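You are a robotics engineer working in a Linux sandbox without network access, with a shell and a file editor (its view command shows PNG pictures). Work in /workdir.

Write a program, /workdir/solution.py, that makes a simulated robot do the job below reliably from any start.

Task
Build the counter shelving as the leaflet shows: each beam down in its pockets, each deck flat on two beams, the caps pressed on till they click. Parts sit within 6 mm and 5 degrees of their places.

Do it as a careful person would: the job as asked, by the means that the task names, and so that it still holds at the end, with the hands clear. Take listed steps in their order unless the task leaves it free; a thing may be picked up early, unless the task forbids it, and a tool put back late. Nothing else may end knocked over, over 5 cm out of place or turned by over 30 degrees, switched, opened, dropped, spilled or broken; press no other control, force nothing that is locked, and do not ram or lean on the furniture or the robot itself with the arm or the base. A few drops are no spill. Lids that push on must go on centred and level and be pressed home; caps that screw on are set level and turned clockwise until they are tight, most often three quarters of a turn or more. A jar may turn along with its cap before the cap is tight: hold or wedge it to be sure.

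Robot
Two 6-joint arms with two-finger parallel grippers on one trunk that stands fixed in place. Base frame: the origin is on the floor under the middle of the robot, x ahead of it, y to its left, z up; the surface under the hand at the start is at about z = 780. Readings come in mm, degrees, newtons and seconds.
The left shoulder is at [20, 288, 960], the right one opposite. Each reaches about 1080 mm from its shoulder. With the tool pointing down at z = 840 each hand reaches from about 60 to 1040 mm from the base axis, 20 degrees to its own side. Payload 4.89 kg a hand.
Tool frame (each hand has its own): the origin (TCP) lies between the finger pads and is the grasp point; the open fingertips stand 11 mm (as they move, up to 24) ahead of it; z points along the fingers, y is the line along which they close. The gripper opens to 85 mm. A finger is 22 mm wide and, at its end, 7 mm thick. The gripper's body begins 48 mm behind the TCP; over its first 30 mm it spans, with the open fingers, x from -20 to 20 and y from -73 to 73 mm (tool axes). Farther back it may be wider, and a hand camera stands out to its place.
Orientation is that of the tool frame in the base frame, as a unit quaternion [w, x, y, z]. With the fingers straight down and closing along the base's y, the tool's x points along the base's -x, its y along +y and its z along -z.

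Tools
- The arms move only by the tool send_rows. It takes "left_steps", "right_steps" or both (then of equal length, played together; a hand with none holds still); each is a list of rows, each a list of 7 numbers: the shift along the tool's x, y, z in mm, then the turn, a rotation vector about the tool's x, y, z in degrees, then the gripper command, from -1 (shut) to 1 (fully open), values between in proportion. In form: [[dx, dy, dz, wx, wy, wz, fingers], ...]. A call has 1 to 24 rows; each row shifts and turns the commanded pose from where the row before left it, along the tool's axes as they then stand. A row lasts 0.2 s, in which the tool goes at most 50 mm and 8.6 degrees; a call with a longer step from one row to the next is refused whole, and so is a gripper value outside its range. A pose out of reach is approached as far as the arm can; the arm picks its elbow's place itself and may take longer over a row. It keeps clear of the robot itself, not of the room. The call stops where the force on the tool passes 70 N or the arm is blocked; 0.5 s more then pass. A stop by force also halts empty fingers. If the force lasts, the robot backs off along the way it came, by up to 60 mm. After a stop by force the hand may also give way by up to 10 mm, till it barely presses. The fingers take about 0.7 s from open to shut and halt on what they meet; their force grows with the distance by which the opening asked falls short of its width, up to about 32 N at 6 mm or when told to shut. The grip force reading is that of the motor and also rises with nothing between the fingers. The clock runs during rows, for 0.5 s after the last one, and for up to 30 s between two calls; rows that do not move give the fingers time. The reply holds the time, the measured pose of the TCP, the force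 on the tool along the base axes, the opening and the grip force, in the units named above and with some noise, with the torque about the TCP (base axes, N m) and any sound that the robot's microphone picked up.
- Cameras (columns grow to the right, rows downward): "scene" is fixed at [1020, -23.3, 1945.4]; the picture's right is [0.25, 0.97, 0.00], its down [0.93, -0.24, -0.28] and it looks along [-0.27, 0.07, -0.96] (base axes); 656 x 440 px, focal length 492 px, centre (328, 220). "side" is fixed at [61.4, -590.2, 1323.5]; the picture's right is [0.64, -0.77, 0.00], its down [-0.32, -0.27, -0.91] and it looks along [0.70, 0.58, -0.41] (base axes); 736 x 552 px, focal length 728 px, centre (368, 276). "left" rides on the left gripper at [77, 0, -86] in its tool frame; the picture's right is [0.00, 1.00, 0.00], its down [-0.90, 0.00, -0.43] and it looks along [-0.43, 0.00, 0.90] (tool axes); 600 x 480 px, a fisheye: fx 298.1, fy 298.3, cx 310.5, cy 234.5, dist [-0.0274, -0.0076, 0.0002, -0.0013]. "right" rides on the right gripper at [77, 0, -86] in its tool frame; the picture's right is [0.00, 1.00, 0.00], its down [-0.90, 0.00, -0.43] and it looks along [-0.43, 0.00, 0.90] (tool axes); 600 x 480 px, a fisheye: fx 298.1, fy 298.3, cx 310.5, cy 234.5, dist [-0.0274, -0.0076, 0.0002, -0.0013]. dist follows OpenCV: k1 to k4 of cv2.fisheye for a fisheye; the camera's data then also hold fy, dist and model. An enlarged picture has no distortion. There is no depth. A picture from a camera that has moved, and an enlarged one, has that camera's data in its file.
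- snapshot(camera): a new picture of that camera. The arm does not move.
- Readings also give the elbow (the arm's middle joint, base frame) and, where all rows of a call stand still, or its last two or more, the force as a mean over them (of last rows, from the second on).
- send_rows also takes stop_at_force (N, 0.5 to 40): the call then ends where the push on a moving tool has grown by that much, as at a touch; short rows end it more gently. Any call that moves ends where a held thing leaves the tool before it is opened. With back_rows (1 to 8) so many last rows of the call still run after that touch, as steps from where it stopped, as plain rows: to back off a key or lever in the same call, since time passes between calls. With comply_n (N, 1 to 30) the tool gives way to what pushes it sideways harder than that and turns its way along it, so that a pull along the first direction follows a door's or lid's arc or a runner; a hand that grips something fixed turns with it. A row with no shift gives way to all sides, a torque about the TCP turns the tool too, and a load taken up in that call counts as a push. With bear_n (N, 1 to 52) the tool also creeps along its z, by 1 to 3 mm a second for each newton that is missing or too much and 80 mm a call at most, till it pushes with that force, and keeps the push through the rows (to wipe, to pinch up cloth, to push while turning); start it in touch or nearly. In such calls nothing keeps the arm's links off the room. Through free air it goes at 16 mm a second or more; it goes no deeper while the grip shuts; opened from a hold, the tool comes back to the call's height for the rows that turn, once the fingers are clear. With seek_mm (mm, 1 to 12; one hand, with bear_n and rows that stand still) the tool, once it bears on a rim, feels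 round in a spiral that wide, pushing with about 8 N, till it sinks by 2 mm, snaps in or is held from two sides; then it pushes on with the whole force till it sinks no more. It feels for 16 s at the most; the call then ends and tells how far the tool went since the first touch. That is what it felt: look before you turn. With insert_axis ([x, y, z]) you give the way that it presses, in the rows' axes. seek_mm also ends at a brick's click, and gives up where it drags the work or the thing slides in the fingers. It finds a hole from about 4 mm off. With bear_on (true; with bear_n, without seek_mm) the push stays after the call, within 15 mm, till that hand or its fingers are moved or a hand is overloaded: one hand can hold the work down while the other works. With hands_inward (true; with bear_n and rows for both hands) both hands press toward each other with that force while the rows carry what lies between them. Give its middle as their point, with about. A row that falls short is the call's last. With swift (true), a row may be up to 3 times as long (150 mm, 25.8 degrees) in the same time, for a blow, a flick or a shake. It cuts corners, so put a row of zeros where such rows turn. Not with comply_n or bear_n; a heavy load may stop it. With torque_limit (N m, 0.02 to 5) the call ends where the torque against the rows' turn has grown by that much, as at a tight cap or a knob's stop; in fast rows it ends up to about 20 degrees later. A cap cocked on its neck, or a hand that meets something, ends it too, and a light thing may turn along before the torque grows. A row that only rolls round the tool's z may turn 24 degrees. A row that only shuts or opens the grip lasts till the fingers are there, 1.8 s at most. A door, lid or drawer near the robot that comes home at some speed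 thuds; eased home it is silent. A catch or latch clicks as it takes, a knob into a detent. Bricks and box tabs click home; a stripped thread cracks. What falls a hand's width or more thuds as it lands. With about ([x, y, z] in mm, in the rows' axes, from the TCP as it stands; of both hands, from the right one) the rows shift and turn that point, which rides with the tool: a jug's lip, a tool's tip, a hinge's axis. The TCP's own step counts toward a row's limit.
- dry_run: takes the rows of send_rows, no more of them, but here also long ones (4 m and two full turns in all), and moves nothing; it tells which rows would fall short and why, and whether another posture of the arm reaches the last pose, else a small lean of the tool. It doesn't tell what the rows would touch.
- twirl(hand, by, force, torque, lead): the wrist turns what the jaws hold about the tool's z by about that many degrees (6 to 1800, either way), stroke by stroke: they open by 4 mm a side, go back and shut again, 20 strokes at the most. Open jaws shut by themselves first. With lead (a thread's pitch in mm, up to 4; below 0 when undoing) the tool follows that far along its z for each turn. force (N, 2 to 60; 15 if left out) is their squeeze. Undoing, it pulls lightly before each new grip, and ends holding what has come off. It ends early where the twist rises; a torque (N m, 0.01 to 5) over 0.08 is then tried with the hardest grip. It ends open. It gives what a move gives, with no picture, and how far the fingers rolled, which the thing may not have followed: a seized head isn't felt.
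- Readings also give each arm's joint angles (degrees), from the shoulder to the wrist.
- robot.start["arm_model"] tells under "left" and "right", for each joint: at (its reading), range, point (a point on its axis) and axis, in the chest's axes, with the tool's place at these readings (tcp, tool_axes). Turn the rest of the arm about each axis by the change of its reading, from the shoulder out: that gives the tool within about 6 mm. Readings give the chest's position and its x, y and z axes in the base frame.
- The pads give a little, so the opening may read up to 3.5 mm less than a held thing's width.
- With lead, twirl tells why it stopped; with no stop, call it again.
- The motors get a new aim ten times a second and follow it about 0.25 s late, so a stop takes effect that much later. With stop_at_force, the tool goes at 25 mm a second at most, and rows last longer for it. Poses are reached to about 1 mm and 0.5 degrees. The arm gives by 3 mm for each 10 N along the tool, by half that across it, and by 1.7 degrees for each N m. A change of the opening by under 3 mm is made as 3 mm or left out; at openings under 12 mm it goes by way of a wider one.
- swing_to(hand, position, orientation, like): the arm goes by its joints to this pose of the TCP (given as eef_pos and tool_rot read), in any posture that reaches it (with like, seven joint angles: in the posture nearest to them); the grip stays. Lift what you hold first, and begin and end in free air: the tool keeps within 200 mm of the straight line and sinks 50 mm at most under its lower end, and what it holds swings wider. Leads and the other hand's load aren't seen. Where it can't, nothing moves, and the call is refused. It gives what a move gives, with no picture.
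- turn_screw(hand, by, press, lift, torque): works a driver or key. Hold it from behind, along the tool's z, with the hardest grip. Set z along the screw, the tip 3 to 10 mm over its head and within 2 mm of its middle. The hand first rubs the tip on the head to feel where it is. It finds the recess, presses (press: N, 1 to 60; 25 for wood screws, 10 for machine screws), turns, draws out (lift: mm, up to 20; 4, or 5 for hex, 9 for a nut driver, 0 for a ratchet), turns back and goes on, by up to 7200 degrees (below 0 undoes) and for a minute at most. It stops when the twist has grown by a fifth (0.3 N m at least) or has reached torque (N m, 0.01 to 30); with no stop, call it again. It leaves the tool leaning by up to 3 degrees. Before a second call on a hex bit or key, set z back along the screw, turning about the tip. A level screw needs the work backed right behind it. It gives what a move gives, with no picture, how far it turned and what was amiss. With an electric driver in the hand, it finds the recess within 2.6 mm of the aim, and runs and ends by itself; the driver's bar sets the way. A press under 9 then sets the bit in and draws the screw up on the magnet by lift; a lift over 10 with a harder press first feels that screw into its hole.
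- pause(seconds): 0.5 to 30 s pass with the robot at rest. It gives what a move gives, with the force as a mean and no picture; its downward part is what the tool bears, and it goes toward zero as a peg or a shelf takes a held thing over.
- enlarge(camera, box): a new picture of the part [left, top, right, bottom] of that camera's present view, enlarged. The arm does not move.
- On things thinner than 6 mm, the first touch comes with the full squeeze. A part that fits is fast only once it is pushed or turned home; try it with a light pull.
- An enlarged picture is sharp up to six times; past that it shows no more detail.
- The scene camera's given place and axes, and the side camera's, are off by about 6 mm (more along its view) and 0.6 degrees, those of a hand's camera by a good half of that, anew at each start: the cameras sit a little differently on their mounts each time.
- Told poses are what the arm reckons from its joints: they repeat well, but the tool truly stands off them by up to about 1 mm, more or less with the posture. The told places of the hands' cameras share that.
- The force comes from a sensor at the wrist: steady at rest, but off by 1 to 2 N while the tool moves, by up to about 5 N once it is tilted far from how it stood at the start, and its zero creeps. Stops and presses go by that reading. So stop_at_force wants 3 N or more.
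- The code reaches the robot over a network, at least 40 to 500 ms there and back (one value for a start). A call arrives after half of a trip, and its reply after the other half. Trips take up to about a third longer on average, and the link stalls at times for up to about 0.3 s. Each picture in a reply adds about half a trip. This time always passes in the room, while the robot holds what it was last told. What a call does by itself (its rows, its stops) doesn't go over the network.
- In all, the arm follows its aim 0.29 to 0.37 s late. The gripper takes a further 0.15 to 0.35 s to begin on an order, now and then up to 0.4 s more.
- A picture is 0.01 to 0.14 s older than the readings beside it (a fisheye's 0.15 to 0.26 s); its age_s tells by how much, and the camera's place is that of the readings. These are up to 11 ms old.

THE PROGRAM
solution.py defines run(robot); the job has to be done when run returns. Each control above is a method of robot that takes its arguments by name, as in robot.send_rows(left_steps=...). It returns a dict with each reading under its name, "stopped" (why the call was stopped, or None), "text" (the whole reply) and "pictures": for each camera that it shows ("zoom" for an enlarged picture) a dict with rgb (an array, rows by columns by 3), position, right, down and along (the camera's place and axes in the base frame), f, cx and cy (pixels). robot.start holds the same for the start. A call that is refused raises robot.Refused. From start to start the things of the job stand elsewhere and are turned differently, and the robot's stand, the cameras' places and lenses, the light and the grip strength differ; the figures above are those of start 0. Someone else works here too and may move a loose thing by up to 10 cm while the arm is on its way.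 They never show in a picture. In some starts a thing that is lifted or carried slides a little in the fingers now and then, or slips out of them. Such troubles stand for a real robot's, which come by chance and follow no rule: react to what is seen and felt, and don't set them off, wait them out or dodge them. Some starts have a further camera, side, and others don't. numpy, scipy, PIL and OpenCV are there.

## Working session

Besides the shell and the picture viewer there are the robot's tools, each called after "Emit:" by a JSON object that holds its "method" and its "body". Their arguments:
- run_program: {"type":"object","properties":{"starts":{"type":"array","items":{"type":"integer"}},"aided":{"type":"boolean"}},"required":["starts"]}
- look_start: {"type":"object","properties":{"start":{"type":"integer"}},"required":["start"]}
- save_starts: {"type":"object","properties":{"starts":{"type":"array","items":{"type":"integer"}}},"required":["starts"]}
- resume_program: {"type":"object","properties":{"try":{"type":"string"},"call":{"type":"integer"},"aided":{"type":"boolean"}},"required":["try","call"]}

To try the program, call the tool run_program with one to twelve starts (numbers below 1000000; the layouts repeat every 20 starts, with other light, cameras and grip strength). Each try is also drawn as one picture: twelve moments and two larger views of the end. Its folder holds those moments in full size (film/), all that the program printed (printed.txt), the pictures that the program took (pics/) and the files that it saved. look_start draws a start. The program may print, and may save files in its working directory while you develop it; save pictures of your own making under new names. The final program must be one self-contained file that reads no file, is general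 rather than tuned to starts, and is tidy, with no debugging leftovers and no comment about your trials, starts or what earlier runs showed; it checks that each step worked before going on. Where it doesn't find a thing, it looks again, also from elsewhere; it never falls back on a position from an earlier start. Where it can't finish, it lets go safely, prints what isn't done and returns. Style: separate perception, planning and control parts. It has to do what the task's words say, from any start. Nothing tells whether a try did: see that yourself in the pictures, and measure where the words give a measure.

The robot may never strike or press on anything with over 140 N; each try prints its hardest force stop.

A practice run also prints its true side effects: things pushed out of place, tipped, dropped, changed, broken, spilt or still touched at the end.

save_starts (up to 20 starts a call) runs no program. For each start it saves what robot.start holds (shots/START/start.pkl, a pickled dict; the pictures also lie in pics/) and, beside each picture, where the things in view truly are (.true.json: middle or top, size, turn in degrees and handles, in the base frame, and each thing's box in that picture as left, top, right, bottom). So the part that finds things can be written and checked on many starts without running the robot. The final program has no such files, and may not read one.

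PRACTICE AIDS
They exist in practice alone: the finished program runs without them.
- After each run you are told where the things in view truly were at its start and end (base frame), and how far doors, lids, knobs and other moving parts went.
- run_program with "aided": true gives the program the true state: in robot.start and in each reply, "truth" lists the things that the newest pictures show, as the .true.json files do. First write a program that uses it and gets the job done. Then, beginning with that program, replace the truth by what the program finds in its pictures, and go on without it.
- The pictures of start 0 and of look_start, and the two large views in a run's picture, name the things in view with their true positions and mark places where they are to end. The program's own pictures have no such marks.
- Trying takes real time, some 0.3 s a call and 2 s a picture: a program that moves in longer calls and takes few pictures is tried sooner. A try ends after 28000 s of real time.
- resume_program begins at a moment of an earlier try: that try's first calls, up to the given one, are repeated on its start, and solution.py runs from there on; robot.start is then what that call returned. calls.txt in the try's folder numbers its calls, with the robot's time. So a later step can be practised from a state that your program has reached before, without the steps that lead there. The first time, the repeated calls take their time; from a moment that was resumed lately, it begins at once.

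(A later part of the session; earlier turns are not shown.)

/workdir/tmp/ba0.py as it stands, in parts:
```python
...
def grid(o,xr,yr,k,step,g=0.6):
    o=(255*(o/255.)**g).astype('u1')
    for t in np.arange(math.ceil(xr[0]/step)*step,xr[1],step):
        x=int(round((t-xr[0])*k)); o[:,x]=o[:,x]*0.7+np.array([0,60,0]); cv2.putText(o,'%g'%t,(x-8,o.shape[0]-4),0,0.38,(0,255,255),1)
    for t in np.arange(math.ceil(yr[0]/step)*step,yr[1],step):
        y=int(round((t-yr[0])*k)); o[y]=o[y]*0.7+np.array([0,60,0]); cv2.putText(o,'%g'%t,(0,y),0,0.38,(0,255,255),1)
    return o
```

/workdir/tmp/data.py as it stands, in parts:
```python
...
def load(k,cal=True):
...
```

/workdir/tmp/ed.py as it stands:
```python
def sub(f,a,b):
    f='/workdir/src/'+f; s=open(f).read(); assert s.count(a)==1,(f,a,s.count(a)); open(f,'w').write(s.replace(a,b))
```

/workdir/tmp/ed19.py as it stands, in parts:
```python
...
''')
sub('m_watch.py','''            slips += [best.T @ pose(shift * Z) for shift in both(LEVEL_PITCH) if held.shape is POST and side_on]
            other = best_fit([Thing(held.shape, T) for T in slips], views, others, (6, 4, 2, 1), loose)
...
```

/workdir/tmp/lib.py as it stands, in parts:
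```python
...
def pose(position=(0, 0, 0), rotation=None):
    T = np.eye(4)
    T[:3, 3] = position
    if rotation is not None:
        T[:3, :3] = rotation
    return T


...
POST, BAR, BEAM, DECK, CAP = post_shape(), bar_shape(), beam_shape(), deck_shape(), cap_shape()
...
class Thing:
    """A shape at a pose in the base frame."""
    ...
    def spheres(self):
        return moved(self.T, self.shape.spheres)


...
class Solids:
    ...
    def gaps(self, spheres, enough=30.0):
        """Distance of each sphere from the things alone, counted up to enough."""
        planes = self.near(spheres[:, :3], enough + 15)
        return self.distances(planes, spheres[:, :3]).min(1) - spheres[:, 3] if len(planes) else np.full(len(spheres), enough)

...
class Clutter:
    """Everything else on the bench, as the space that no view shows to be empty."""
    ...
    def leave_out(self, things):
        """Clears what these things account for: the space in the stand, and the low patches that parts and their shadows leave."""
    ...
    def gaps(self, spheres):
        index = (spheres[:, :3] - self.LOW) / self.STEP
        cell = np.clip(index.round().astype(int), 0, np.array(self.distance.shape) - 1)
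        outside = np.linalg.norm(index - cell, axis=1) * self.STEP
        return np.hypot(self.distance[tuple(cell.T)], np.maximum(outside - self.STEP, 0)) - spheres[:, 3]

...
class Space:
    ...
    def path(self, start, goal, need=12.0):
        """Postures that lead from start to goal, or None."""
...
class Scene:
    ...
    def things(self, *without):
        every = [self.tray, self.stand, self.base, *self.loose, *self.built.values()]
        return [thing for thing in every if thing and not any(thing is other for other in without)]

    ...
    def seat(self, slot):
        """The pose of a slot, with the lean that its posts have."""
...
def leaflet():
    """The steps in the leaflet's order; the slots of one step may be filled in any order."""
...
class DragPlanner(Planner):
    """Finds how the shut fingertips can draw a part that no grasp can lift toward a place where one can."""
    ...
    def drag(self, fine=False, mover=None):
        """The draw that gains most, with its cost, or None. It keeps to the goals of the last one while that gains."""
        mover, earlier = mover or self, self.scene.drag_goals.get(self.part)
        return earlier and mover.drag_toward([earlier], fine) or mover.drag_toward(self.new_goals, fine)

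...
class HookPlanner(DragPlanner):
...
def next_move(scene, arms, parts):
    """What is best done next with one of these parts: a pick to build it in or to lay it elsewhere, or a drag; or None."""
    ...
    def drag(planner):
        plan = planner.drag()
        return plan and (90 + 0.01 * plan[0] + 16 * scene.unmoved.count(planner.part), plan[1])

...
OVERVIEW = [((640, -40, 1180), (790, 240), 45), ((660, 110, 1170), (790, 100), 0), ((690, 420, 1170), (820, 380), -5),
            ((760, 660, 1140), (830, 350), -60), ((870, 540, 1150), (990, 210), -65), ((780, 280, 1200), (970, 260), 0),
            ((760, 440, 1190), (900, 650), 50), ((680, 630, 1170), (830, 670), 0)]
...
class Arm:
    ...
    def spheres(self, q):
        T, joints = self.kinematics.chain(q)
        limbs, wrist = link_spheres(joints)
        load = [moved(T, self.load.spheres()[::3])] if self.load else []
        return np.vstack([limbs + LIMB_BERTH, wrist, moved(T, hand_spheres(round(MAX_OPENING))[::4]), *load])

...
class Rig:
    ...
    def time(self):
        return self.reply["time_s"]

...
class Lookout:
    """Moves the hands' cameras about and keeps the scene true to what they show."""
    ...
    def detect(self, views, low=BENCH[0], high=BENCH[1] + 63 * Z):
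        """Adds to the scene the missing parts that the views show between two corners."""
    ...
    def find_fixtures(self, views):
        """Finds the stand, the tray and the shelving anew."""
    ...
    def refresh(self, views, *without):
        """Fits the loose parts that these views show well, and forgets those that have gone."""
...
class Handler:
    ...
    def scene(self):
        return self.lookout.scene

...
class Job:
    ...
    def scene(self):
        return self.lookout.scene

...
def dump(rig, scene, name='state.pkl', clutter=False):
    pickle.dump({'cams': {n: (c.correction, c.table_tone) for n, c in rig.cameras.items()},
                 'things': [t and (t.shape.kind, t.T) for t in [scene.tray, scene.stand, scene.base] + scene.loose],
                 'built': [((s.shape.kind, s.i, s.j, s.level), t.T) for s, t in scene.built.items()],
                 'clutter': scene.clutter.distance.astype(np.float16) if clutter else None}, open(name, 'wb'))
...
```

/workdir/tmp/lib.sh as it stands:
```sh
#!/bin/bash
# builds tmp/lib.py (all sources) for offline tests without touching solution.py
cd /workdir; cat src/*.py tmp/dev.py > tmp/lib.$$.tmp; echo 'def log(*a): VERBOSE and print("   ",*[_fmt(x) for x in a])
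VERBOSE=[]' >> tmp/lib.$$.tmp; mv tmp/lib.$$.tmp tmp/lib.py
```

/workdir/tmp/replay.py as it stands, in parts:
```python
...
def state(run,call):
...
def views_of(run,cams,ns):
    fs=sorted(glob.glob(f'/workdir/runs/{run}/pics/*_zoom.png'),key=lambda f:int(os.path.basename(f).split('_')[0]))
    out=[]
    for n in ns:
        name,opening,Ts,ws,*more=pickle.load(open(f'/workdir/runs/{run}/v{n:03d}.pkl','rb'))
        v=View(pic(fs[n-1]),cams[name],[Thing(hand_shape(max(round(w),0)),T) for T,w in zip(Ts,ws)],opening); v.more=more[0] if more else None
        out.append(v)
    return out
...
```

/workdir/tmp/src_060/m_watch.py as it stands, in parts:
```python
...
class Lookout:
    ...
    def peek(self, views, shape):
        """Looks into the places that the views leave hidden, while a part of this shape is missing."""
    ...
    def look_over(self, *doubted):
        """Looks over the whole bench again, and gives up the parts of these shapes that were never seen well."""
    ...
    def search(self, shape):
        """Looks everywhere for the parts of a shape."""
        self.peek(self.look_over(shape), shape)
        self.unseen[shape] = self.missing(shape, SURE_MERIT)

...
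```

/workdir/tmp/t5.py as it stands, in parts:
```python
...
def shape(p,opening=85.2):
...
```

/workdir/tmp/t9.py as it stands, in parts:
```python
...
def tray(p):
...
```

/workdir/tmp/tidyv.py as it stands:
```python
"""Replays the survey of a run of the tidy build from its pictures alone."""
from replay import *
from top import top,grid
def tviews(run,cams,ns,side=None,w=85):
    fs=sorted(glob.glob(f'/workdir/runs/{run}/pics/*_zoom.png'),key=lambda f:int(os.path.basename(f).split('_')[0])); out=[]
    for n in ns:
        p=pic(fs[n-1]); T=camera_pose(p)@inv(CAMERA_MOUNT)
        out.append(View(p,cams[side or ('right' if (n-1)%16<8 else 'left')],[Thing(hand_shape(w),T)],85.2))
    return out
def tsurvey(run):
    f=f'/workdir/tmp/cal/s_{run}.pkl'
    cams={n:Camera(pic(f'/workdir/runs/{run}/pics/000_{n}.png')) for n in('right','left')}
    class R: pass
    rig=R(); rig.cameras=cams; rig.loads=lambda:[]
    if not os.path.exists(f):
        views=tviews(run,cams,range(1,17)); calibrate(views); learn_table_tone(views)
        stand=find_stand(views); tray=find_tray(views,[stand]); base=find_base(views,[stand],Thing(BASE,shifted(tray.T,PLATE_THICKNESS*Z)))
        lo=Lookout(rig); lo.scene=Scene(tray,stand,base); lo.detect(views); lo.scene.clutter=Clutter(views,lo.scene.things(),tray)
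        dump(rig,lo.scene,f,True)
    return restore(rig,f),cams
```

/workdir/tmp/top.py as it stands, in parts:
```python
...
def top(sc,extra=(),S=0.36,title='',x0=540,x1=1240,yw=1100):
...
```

```bash
cd /workdir/tmp; export OMP_NUM_THREADS=1; ./lib.sh; cat > y2.py <<'E'
from tidyv import *
run='061_start305'
sc,cams=tsurvey(run)
sc.loose=[p for p in sc.loose if p.shape is not POST]
from scipy.spatial.transform import Rotation as Rr
post=Thing(POST,pose((864.4,-436.1,792.8),Rr.from_rotvec(np.radians([92.9,0.13,0.07])).as_matrix())); post.merit=.8
print(say(post), sc.tray.at)
sc.loose.append(post); n0=sc.clutter.taken.sum(); sc.clutter.leave_out([post]); print('cleared',n0-sc.clutter.taken.sum())
g=sc.clutter.gaps(post.spheres()); print('post gap to clutter',g.min(),(g<0).mean())
idx=np.argwhere(sc.clutter.taken); c=Clutter.LOW+idx*8
m=(np.abs(c[:,0]-880)<120)&(np.abs(c[:,1]+500)<150)
c=c[m]
for z in np.unique(c[:,2]): k=c[c[:,2]==z]; print(z,len(k),k[:,:2].min(0),k[:,:2].max(0))
for slot in leaflet()[0][:3]: sc.built[slot]=Thing(POST,sc.seat(slot))
t0=time.time(); mv=next_move(sc,ARMS,[post]); print(mv, time.time()-t0)
if mv is None:
    pl=DragPlanner(sc,post,ARMS); print('goals',len(pl.new_goals)); print(pl.drag(True), time.time()-t0)
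cv2.imwrite('m.png',top(sc,S=.9,title='305')[0])
E
python3 y2.py
```

```text
[ 864 -436  793] az-90 el-3 roll0 [657.36  48.73 788.2 ]
cleared 0
post gap to clutter -3.0 0.46153846153846156
788.0 196 [ 848. -644.] [ 944. -404.]
796.0 209 [ 848. -644.] [ 944. -404.]
804.0 197 [ 848. -644.] [ 936. -404.]
812.0 186 [ 848. -644.] [ 936. -404.]
820.0 159 [ 848. -644.] [ 928. -404.]
828.0 133 [ 848. -644.] [ 920. -404.]
836.0 118 [ 848. -636.] [ 920. -412.]
844.0 85 [ 848. -628.] [ 912. -420.]
852.0 58 [ 872. -620.] [ 904. -452.]
860.0 44 [ 872. -620.] [ 904. -452.]
868.0 35 [ 872. -612.] [ 896. -548.]
876.0 24 [ 872. -604.] [ 888. -548.]
884.0 14 [ 872. -596.] [ 880. -548.]
892.0 16 [ 856. -580.] [ 880. -492.]
900.0 10 [ 848. -508.] [ 872. -492.]
908.0 8 [ 848. -508.] [ 864. -492.]
916.0 8 [ 848. -508.] [ 864. -492.]
924.0 4 [ 848. -500.] [ 856. -492.]
1004.0 2 [ 896. -644.] [ 904. -644.]
1012.0 5 [ 888. -644.] [ 904. -636.]
1020.0 5 [ 888. -644.] [ 904. -636.]
1028.0 5 [ 888. -644.] [ 904. -636.]
None 1.9754765033721924
goals 0
None 2.6188642978668213
```

```bash
cd /workdir; tail -120 runs/061_start305/calls.txt | cut -c1-170 | awk 'NR%4==0'; wc -l runs/061_start305/calls.txt
```

```text
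322 829.3 s enlarge
326 835.8 s enlarge
330 846.4 s send_rows
334 853.1 s send_rows
338 859.6 s send_rows
342 870.0 s send_rows
346 877.8 s enlarge
350 884.5 s enlarge
354 890.8 s enlarge
358 897.2 s enlarge
362 908.0 s send_rows
366 914.7 s send_rows
370 921.2 s send_rows
374 931.8 s send_rows
378 939.6 s enlarge
382 946.3 s enlarge
386 952.6 s enlarge
390 959.0 s enlarge
394 969.6 s send_rows
398 976.3 s send_rows
402 982.8 s send_rows
406 993.4 s send_rows
410 1001.2 s enlarge
414 1008.1 s enlarge
418 1014.4 s enlarge
422 1020.8 s enlarge
426 1031.4 s send_rows
430 1038.1 s send_rows
434 1044.6 s send_rows
438 1052.4 s send_rows
438 runs/061_start305/calls.txt
```

```bash
cd /workdir/tmp; export OMP_NUM_THREADS=1; python3 - <<'E'
import glob,os,json
fs=sorted(glob.glob('/workdir/runs/061_start305/pics/*_zoom.png'),key=lambda f:int(os.path.basename(f).split('_')[0]))
for i,f in enumerate(fs):
    j=json.load(open(f[:-3]+'json'))
    if i<26 or i>50: print(i+1,os.path.basename(f)[:3],[round(x) for x in j['position']],end=' | ')
E
```

```text
1 006 [611, 106, 1179] | 2 009 [660, -35, 1170] | 3 011 [690, -345, 1170] | 4 014 [760, -585, 1141] | 5 016 [871, -465, 1151] | 6 019 [780, -206, 1201] | 7 021 [760, -366, 1191] | 8 024 [680, -555, 1171] | 9 028 [640, 35, 1180] | 10 030 [660, 185, 1171] | 11 033 [690, 495, 1170] | 12 035 [760, 735, 1140] | 13 038 [842, 623, 1150] | 14 040 [779, 355, 1199] | 15 043 [760, 515, 1190] | 16 045 [680, 706, 1171] | 17 049 [927, 90, 1202] | 18 055 [900, -234, 1101] | 19 061 [1005, 332, 909] | 20 066 [772, -257, 1123] | 21 069 [840, -236, 1143] | 22 071 [833, -247, 1136] | 23 074 [966, -398, 1056] | 24 076 [746, -398, 1056] | 25 079 [877, -385, 998] | 26 081 [1005, -383, 1017] | 52 157 [563, -61, 942] | 53 158 [649, 216, 999] | 54 164 [538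, -59, 916] | 55 165 [649, 216, 999] | 56 171 [817, -317, 1005] | 57 173 [950, -351, 1005] | 58 177 [866, -261, 952] | 59 278 [612, 107, 1180] | 60 280 [661, -34, 1170] | 61 282 [690, -344, 1170] | 62 284 [760, -584, 1140] | 63 286 [870, -464, 1149] | 64 288 [780, -204, 1200] | 65 291 [760, -365, 1189] | 66 293 [680, -554, 1170] | 67 296 [639, 34, 1178] | 68 298 [659, 184, 1169] | 69 300 [689, 493, 1171] | 70 302 [758, 734, 1141] | 71 304 [840, 623, 1151] | 72 306 [778, 354, 1199] | 73 308 [758, 514, 1190] | 74 312 [894, -219, 998] | 75 314 [977, -138, 1017] | 76 317 [922, -162, 976] | 77 322 [926, -138, 968] | 78 327 [494, 158, 942] | 79 328 [620, 408, 1056] | 80 331 [495, 156, 908] | 81 332 [495, 156, 908] | 82 333 [620, 408, 1056] | 83 336 [495, 157, 893] | 84 337 [620, 408, 1056] | 85 339 [495, 156, 892] | 86 340 [620, 408, 1056] | 87 345 [464, 160, 878] | 88 346 [620, 408, 1056] | 89 350 [812, -372, 1002] | 90 353 [947, -406, 1005] | 91 356 [613, 107, 1179] | 92 358 [661, -34, 1169] | 93 360 [691, -344, 1170] | 94 362 [760, -584, 1140] | 95 364 [870, -464, 1149] | 96 366 [781, -205, 1199] | 97 368 [761, -364, 1190] | 98 370 [680, -554, 1170] | 99 373 [640, 33, 1177] | 100 376 [660, 184, 1171] | 101 378 [690, 494, 1170] | 102 380 [760, 735, 1139] | 103 382 [842, 623, 1150] | 104 384 [780, 355, 1200] | 105 386 [760, 515, 1190] | 106 389 [612, 107, 1179] | 107 391 [661, -35, 1170] | 108 393 [690, -345, 1170] | 109 395 [760, -585, 1140] | 110 397 [870, -465, 1150] | 111 399 [780, -205, 1199] | 112 402 [760, -364, 1189] | 113 404 [680, -554, 1170] | 114 407 [640, 34, 1180] | 115 409 [660, 185, 1171] | 116 411 [691, 494, 1170] | 117 413 [760, 734, 1140] | 118 415 [842, 622, 1149] | 119 417 [780, 355, 1201] | 120 419 [760, 515, 1190] | 121 422 [612, 107, 1179] | 122 424 [661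, -34, 1169] | 123 427 [690, -344, 1170] | 124 429 [760, -584, 1140] | 125 431 [870, -464, 1149] | 126 433 [781, -204, 1199] | 127 435 [761, -365, 1190] | 128 437 [680, -554, 1170] | 129 440 [639, 35, 1181] | 130 442 [660, 185, 1171] | 131 444 [690, 495, 1169] | 132 446 [761, 734, 1139] | 133 448 [842, 623, 1150] | 134 450 [779, 355, 1200] | 135 452 [760, 515, 1190] | 136 456 [613, 107, 1178] | 137 458 [661, -34, 1168] | 138 460 [691, -344, 1170] | 139 462 [760, -584, 1141] | 140 464 [870, -464, 1150] | 141 466 [781, -204, 1198] | 142 468 [761, -364, 1190] | 143 470 [681, -554, 1171] | 144 473 [638, 35, 1181] | 145 475 [659, 184, 1171] | 146 477 [690, 495, 1170] | 147 479 [760, 734, 1139] | 148 481 [842, 622, 1150] | 149 483 [780, 355, 1200] | 150 486 [759, 515, 1190] | 
```

```bash
cd /workdir/tmp; export OMP_NUM_THREADS=1; cat > y3.py <<'E'
from tidyv import *
run='061_start305'
sc,cams=tsurvey(run)
sc.loose=[p for p in sc.loose if p.shape is not POST]
views=tviews(run,cams,range(91,99),'right')+tviews(run,cams,range(99,106),'left')
class R: pass
rig=R(); rig.cameras=cams; rig.loads=lambda:[]; rig.shaken=True; rig.stirred=[]
lo=Lookout(rig); lo.scene=sc
for slot in leaflet()[0][:3]: sc.built[slot]=Thing(POST,sc.seat(slot))
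t0=time.time(); lo.find_fixtures(views); lo.refresh(views); lo.detect(views); print('detect',time.time()-t0)
posts=[p for p in sc.loose if p.shape is POST]; print([say(p) for p in posts],len(sc.loose))
post=posts[0]
ims=[top(sc,S=.7,title='old')[0]]
g=sc.clutter.gaps(post.spheres()); print('old: post gap to clutter',g.min(),(g<0).mean(),sc.clutter.taken.sum())
t0=time.time(); sc.clutter=Clutter(views,sc.things(),sc.tray); print('rebuild',time.time()-t0)
g=sc.clutter.gaps(post.spheres()); print('new: post gap to clutter',g.min(),(g<0).mean(),sc.clutter.taken.sum())
ims.append(top(sc,S=.7,title='new')[0])
cv2.imwrite('m.png',grid(ims,2))
t0=time.time(); mv=next_move(sc,ARMS,[post]); print(mv, time.time()-t0)
if mv is None:
    pl=DragPlanner(sc,post,ARMS); print('goals',len(pl.new_goals)); mv=pl.drag(True); print(mv, time.time()-t0); mv=mv and mv[1]
if isinstance(mv,Drag): print(mv.pressed,mv.end[:3,3])
dump(rig,sc,'/workdir/tmp/cal/y3.pkl',True)
E
python3 y3.py
```

```text
detect 7.973153829574585
['[ 864 -436  793] az-90 el-3 roll0'] 14
old: post gap to clutter -3.0 0.44871794871794873 288525
rebuild 4.706427097320557
new: post gap to clutter 3.8564062118530273 0.0 311313
<lib.Drag object at 0x7f861c76da90> 15.216253757476807
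True [ 748.87 -502.78  792.5 ]
```

View /workdir/tmp/m.png

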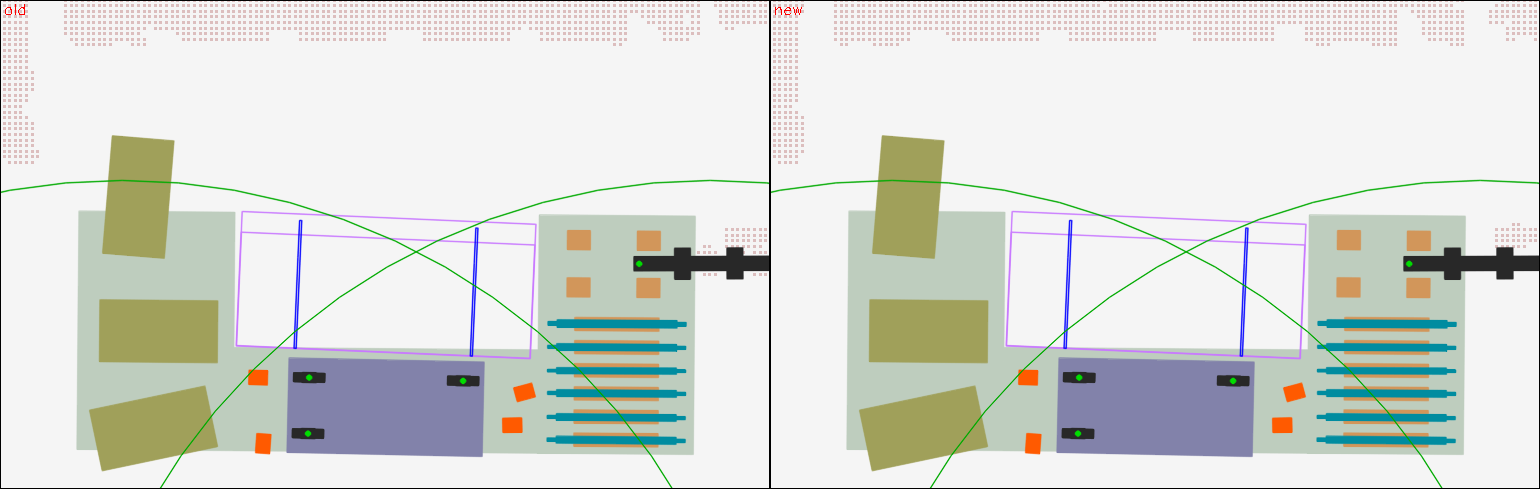

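```bash
cd /workdir; grep -n "OVERVIEW" -A6 src/i_views.py | head -50; cat tmp/final.py; cat tmp/ov.py
```

```text
6:OVERVIEW = [((640, -40, 1180), (790, 240), 45), ((660, 110, 1170), (790, 100), 0), ((690, 420, 1170), (820, 380), -5),
7-            ((760, 660, 1140), (830, 350), -60), ((870, 540, 1150), (990, 210), -65), ((780, 280, 1200), (970, 260), 0),
8-            ((760, 440, 1190), (900, 650), 50), ((680, 630, 1170), (830, 670), 0)]
9:OVERVIEW_CROP, BENCH_MIDDLE = [130, 5, 490, 355], 75.0
10-WATCHED = {POST: [(s * 11, t * 8, z) for s in (-1, 1) for t in (-1, 1) for z in (-128, -60, 0)],
11-           BEAM: [(x, 0, z) for x in both(40, 75, 92) for z in (-11, 11)],
12-           DECK: [(x, y, 4) for x in both(0, 80) for y in both(44)], CAP: padded((0, 0, -4), 12)}
13-VIEW_DISTANCE = {"post": 230.0, "beam": 200.0, "deck": 210.0, "cap": 170.0}
14-
15-
--
25:    for (x, y, z), (target_x, target_y), roll in OVERVIEW:
26-        T = camera_aim((x, BENCH_MIDDLE + s * y, z), (target_x, BENCH_MIDDLE + s * target_y, TABLE_Z + 10), rot(Z, s * roll) @ Y)
27-        postures = (space.posture(shifted(T, back * unit((-1, 0.3 * s, 0)))) for back in (0, 30, 60, 100))
28-        yield from itertools.islice((q for q in postures if q is not None and q[2] > 20 and space.room(q) > 8), 1)
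29-
30-
31-def new_side(eyes, subject):
"""Builds the tidy solution from src (drops the development log lines)."""
import glob, re, ast, sys
src = ''.join(open(f).read() for f in sorted(glob.glob('/workdir/src/*.py')))
src = ''.join(l for l in src.splitlines(True) if not re.match(r'\s*(log|checkpoint)\(', l))
for a, b in [('except Trouble as trouble:\n                self.inspected', 'except Trouble:\n                self.inspected')]:
    assert src.count(a) == 1, a
    src = src.replace(a, b)
src = open('/workdir/tmp/header.txt').read() + src
tree = ast.parse(src)
names = {}
for n in ast.walk(tree):
    k = n.id if isinstance(n, ast.Name) and isinstance(n.ctx, ast.Load) else n.attr if isinstance(n, ast.Attribute) and isinstance(n.ctx, ast.Load) else None
    if k: names[k] = names.get(k, 0) + 1
for n in ast.walk(tree):
    if isinstance(n, (ast.FunctionDef, ast.ClassDef)) and n.name not in names and not n.name.startswith('__') and n.name != 'run': print('unused def', n.name)
    if isinstance(n, ast.Attribute) and isinstance(n.ctx, ast.Store) and n.attr not in names: print('unused attr', n.attr, n.lineno)
    if isinstance(n, ast.alias) and (n.asname or n.name) not in names: print('unused import', n.name)
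    if isinstance(n, ast.FunctionDef):
        loads = {m.id for m in ast.walk(n) if isinstance(m, ast.Name) and isinstance(m.ctx, ast.Load)}
        for m in ast.walk(n):
            if isinstance(m, ast.Name) and isinstance(m.ctx, ast.Store) and m.id not in loads and m.id != '_': print('unused var', n.name, m.id)
            if isinstance(m, ast.arg) and m.arg not in loads and m.arg != 'self': print('unused arg', n.name, m.arg)
for n in tree.body:
    if isinstance(n, ast.Assign):
        for m in ast.walk(n):
            if isinstance(m, ast.Name) and isinstance(m.ctx, ast.Store) and m.id not in names: print('unused const', m.id)
open(sys.argv[1] if len(sys.argv) > 1 else '/workdir/solution.py', 'w').write(src)
print(len(src.splitlines()), 'lines; longest', max(map(len, src.splitlines())))
import sys,glob,cv2,numpy as np
ims=[]
for r in sys.argv[1:]:
    fs=sorted(glob.glob(f'/workdir/runs/{r}/film/*'))
    a=cv2.imread([f for f in fs if '/00_' in f][0],0); b=cv2.imread([f for f in fs if '/11_' in f][0],0)
    im=np.dstack([b,b,a]); im=cv2.resize(im,(640,int(640*im.shape[0]/im.shape[1]))); cv2.putText(im,r,(5,15),0,0.5,(0,255,255),1); ims.append(im)
H=max(i.shape[0] for i in ims); ims=[cv2.copyMakeBorder(i,0,H-i.shape[0],0,0,0) for i in ims]
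while len(ims)%3: ims.append(ims[0]*0)
cv2.imwrite('/workdir/tmp/m.png',np.vstack([np.hstack(ims[i:i+3]) for i in range(0,len(ims),3)]))
```

```bash
cd /workdir/tmp; export OMP_NUM_THREADS=1; python3 - <<'E'
from ed import sub
sub('m_watch.py','''        """Looks everywhere for the parts of a shape."""
        self.peek(self.look_over(shape), shape)
''','''        """Looks everywhere for the parts of a shape. The clutter is mapped anew, as it takes in any part that was missed."""
        views = self.look_over(shape)
        if len(views) > 1.5 * len(OVERVIEW):
            self.scene.clutter = Clutter(views, self.scene.things(), self.scene.tray)
        self.peek(views, shape)
''')
E
cat ed.py; grep -n "def search" -A9 ../src/m_watch.py | head -14; ./lib.sh
cat > y4.py <<'E'
import glob,os,json,sys
import numpy as np
for d in sorted(glob.glob('/workdir/runs/0[56]*_start*')):
    fs=sorted(glob.glob(d+'/pics/*_zoom.png'),key=lambda f:int(os.path.basename(f).split('_')[0]))
    if len(fs)<20 or not glob.glob(d+'/v0*.pkl'): continue
    P=[np.array(json.load(open(f[:-3]+'json'))['position']) for f in fs]
    hits=[i+1 for i in range(16,len(P)-14) if np.linalg.norm(P[i]-P[0])<8 and np.linalg.norm(P[i+1]-P[1])<8]
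    if hits: print(os.path.basename(d),[(h,os.path.basename(fs[h-1]).split('_')[0]) for h in hits])
E
python3 y4.py
```

```text
def sub(f,a,b):
    f='/workdir/src/'+f; s=open(f).read(); assert s.count(a)==1,(f,a,s.count(a)); open(f,'w').write(s.replace(a,b))
106:    def search(self, shape):
107-        """Looks everywhere for the parts of a shape. The clutter is mapped anew, as it takes in any part that was missed."""
108-        views = self.look_over(shape)
109-        if len(views) > 1.5 * len(OVERVIEW):
110-            self.scene.clutter = Clutter(views, self.scene.things(), self.scene.tray)
111-        self.peek(views, shape)
112-        self.unseen[shape] = self.missing(shape, SURE_MERIT)
113-
114-    def find_fixtures(self, views):
115-        """Finds the stand, the tray and the shelving anew."""
--
219:    def search_near(self, place, views=()):
220-        """Looks for missing parts within a good hand's length of a place."""
221-        points = place * (1, 1, 0) + sheet((-150, 150), (-150, 150), 75) + (TABLE_Z + 30) * Z
051_start212 [(235, '672')]
051_start216 [(78, '301'), (94, '339'), (110, '377'), (126, '414')]
051_start219 [(65, '190')]
056_start225 [(42, '237')]
056_start232 [(241, '701')]
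056_start239 [(57, '177')]
059_start230 [(197, '706'), (212, '741'), (227, '776'), (242, '810')]
059_start233 [(52, '166')]
059_start259 [(60, '185'), (100, '328')]
```

```bash
cd /workdir/tmp; export OMP_NUM_THREADS=1; grep -n "def search(" -A7 ../src/m_watch.py
cat > y5.py <<'E'
from replay import *
from top import top,grid
from multiprocessing import Pool
def job(a):
    run,n,call=a
    sc,cams=state(run,call+45)
    vs=views_of(run,cams,range(n,n+16))
    first=views_of(run,cams,range(1,17))
    vs=[v for v in vs if min(np.linalg.norm(v.eye-f.eye) for f in first)<40][:16]
    # drop what belongs to the next round
    out=[]
    for v in vs:
        if any(np.linalg.norm(v.eye-o.eye)<10 for o in out): break
        out.append(v)
    old=sc.clutter.distance<0
    a=top(sc,S=.33,title=run+' old',yw=1800,x1=1300,x0=480)[0]
    sc.clutter=Clutter(out,sc.things(),sc.tray)
    b=top(sc,S=.33,title=f'new, {len(out)} views, {len(sc.built)} built',yw=1800,x1=1300,x0=480)[0]
    k=int((1050-480)/8); new=sc.clutter.distance<0
    print(run,len(out),'near cells old/new',old[:k].sum(),new[:k].sum(),'only old',(old&~new)[:k].sum(),'only new',(new&~old)[:k].sum(),flush=True)
    return [a,b]
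if __name__=='__main__':
    cv2.setNumThreads(1)
    r=Pool(2).map(job,[('051_start212',235,672),('056_start232',241,701),('059_start230',197,706),('059_start259',100,328),('056_start239',57,177)])
    cv2.imwrite('m.png',grid(sum(r,[]),2))
E
timeout 500 python3 y5.py
```

```text
106:    def search(self, shape):
107-        """Looks everywhere for the parts of a shape. The clutter is mapped anew, as it takes in any part that was missed."""
108-        views = self.look_over(shape)
109-        if len(views) > 1.5 * len(OVERVIEW):
110-            self.scene.clutter = Clutter(views, self.scene.things(), self.scene.tray)
111-        self.peek(views, shape)
112-        self.unseen[shape] = self.missing(shape, SURE_MERIT)
113-
056_start232 14 near cells old/new 44284 46285 only old 4487 only new 6488
051_start212 14 near cells old/new 41111 43225 only old 5807 only new 7921
059_start230 14 near cells old/new 40326 48698 only old 3693 only new 12065
059_start259 16 near cells old/new 35969 36604 only old 4632 only new 5267
056_start239 16 near cells old/new 37048 38377 only old 2434 only new 3763
```

View /workdir/tmp/m.png

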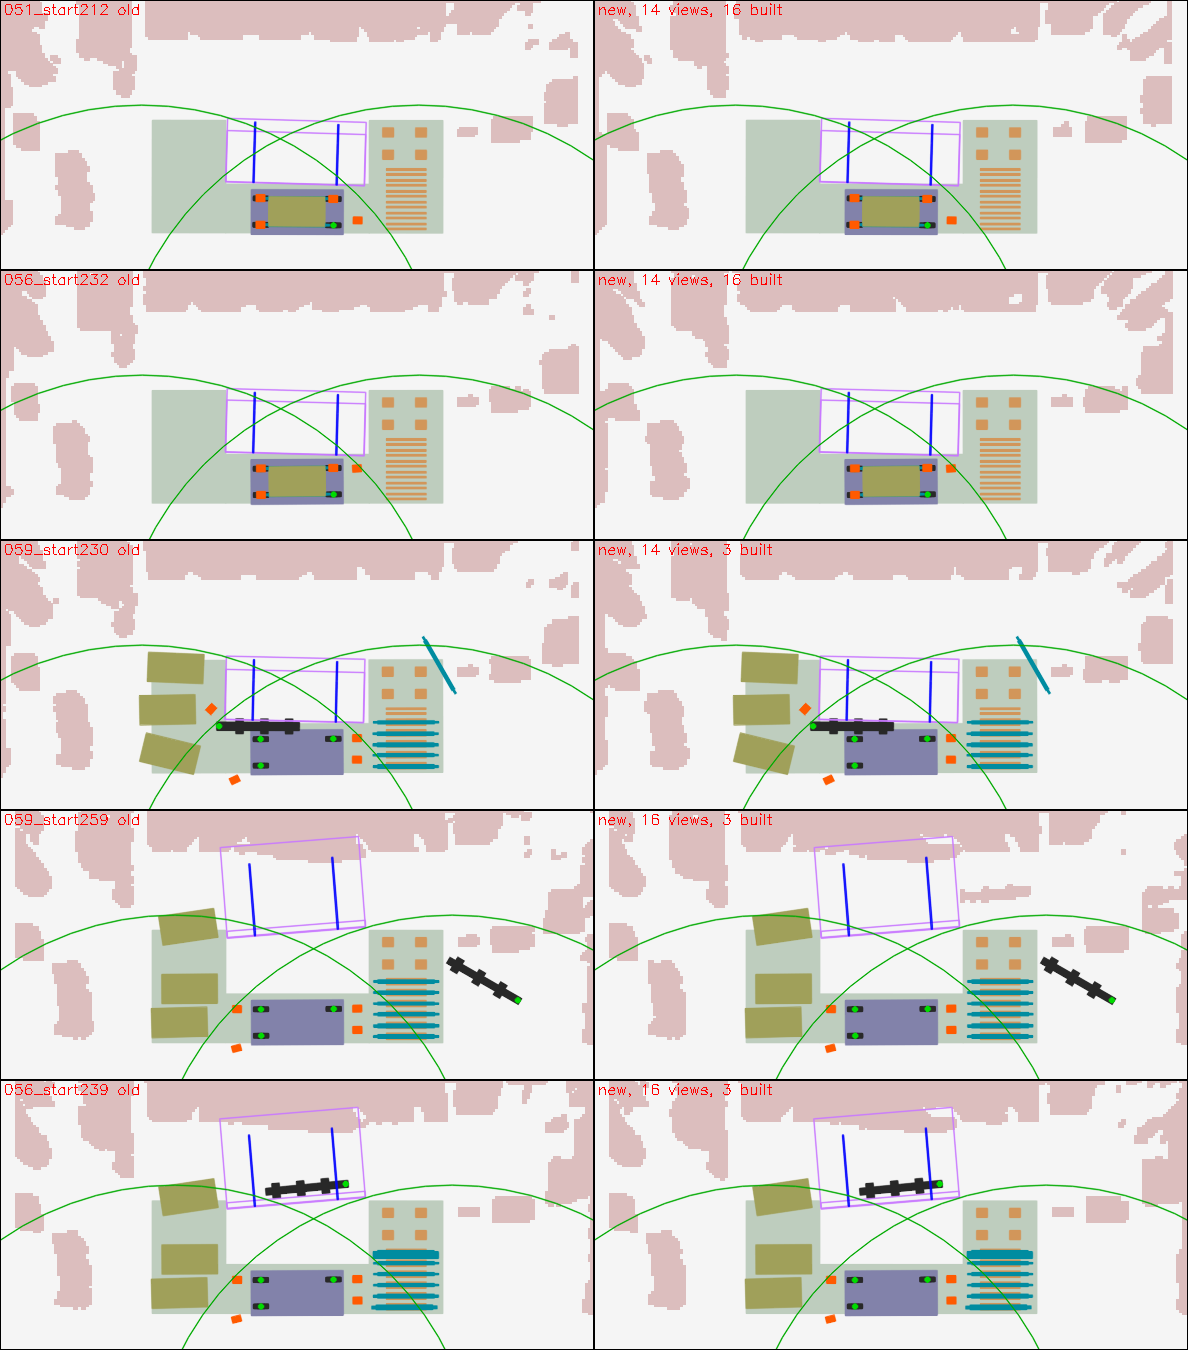

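```bash
cd /workdir; export OMP_NUM_THREADS=1; python3 tmp/final.py; diff solution.py tmp/solution_061.py; cp solution.py tmp/solution_062.py; rm -rf tmp/src_062; cp -r src tmp/src_062; python3 -c "import solution; print('ok')"; grep -nE "print\(|open\(|log\(|checkpoint|pickle|truth" solution.py; cd tmp; python3 ov.py 061_start30{0,1,2,3,4,5}; df -h /workdir | tail -1
```

```text
unused arg along_level target
unused arg attitudes way
unused arg hand opening
unused arg attitudes fine
3287 lines; longest 158
2581,2585c2581,2582
<         """Looks everywhere for the parts of a shape. The clutter is mapped anew, as it takes in any part that was missed."""
<         views = self.look_over(shape)
<         if len(views) > 1.5 * len(OVERVIEW):
<             self.scene.clutter = Clutter(views, self.scene.things(), self.scene.tray)
<         self.peek(views, shape)
---
>         """Looks everywhere for the parts of a shape."""
>         self.peek(self.look_over(shape), shape)
ok
662:        profile = np.log(profile) if span > 5 else profile / profile.mean(1, keepdims=True)
828:    logs = np.log(colours)
1028:        return math.log(sample(view.blurred(0.7), view.project(apply(cap.T, rod(along, 7, 1.75) + middle))[0]).mean())
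1110:    lightness = np.log(view.blurred(1.5).mean(2))
3287:    print("Not done: " + ", ".join(map(str, undone)) if undone else "The shelving is built.")
/dev/vda        252G   11G   71G  14% /
```

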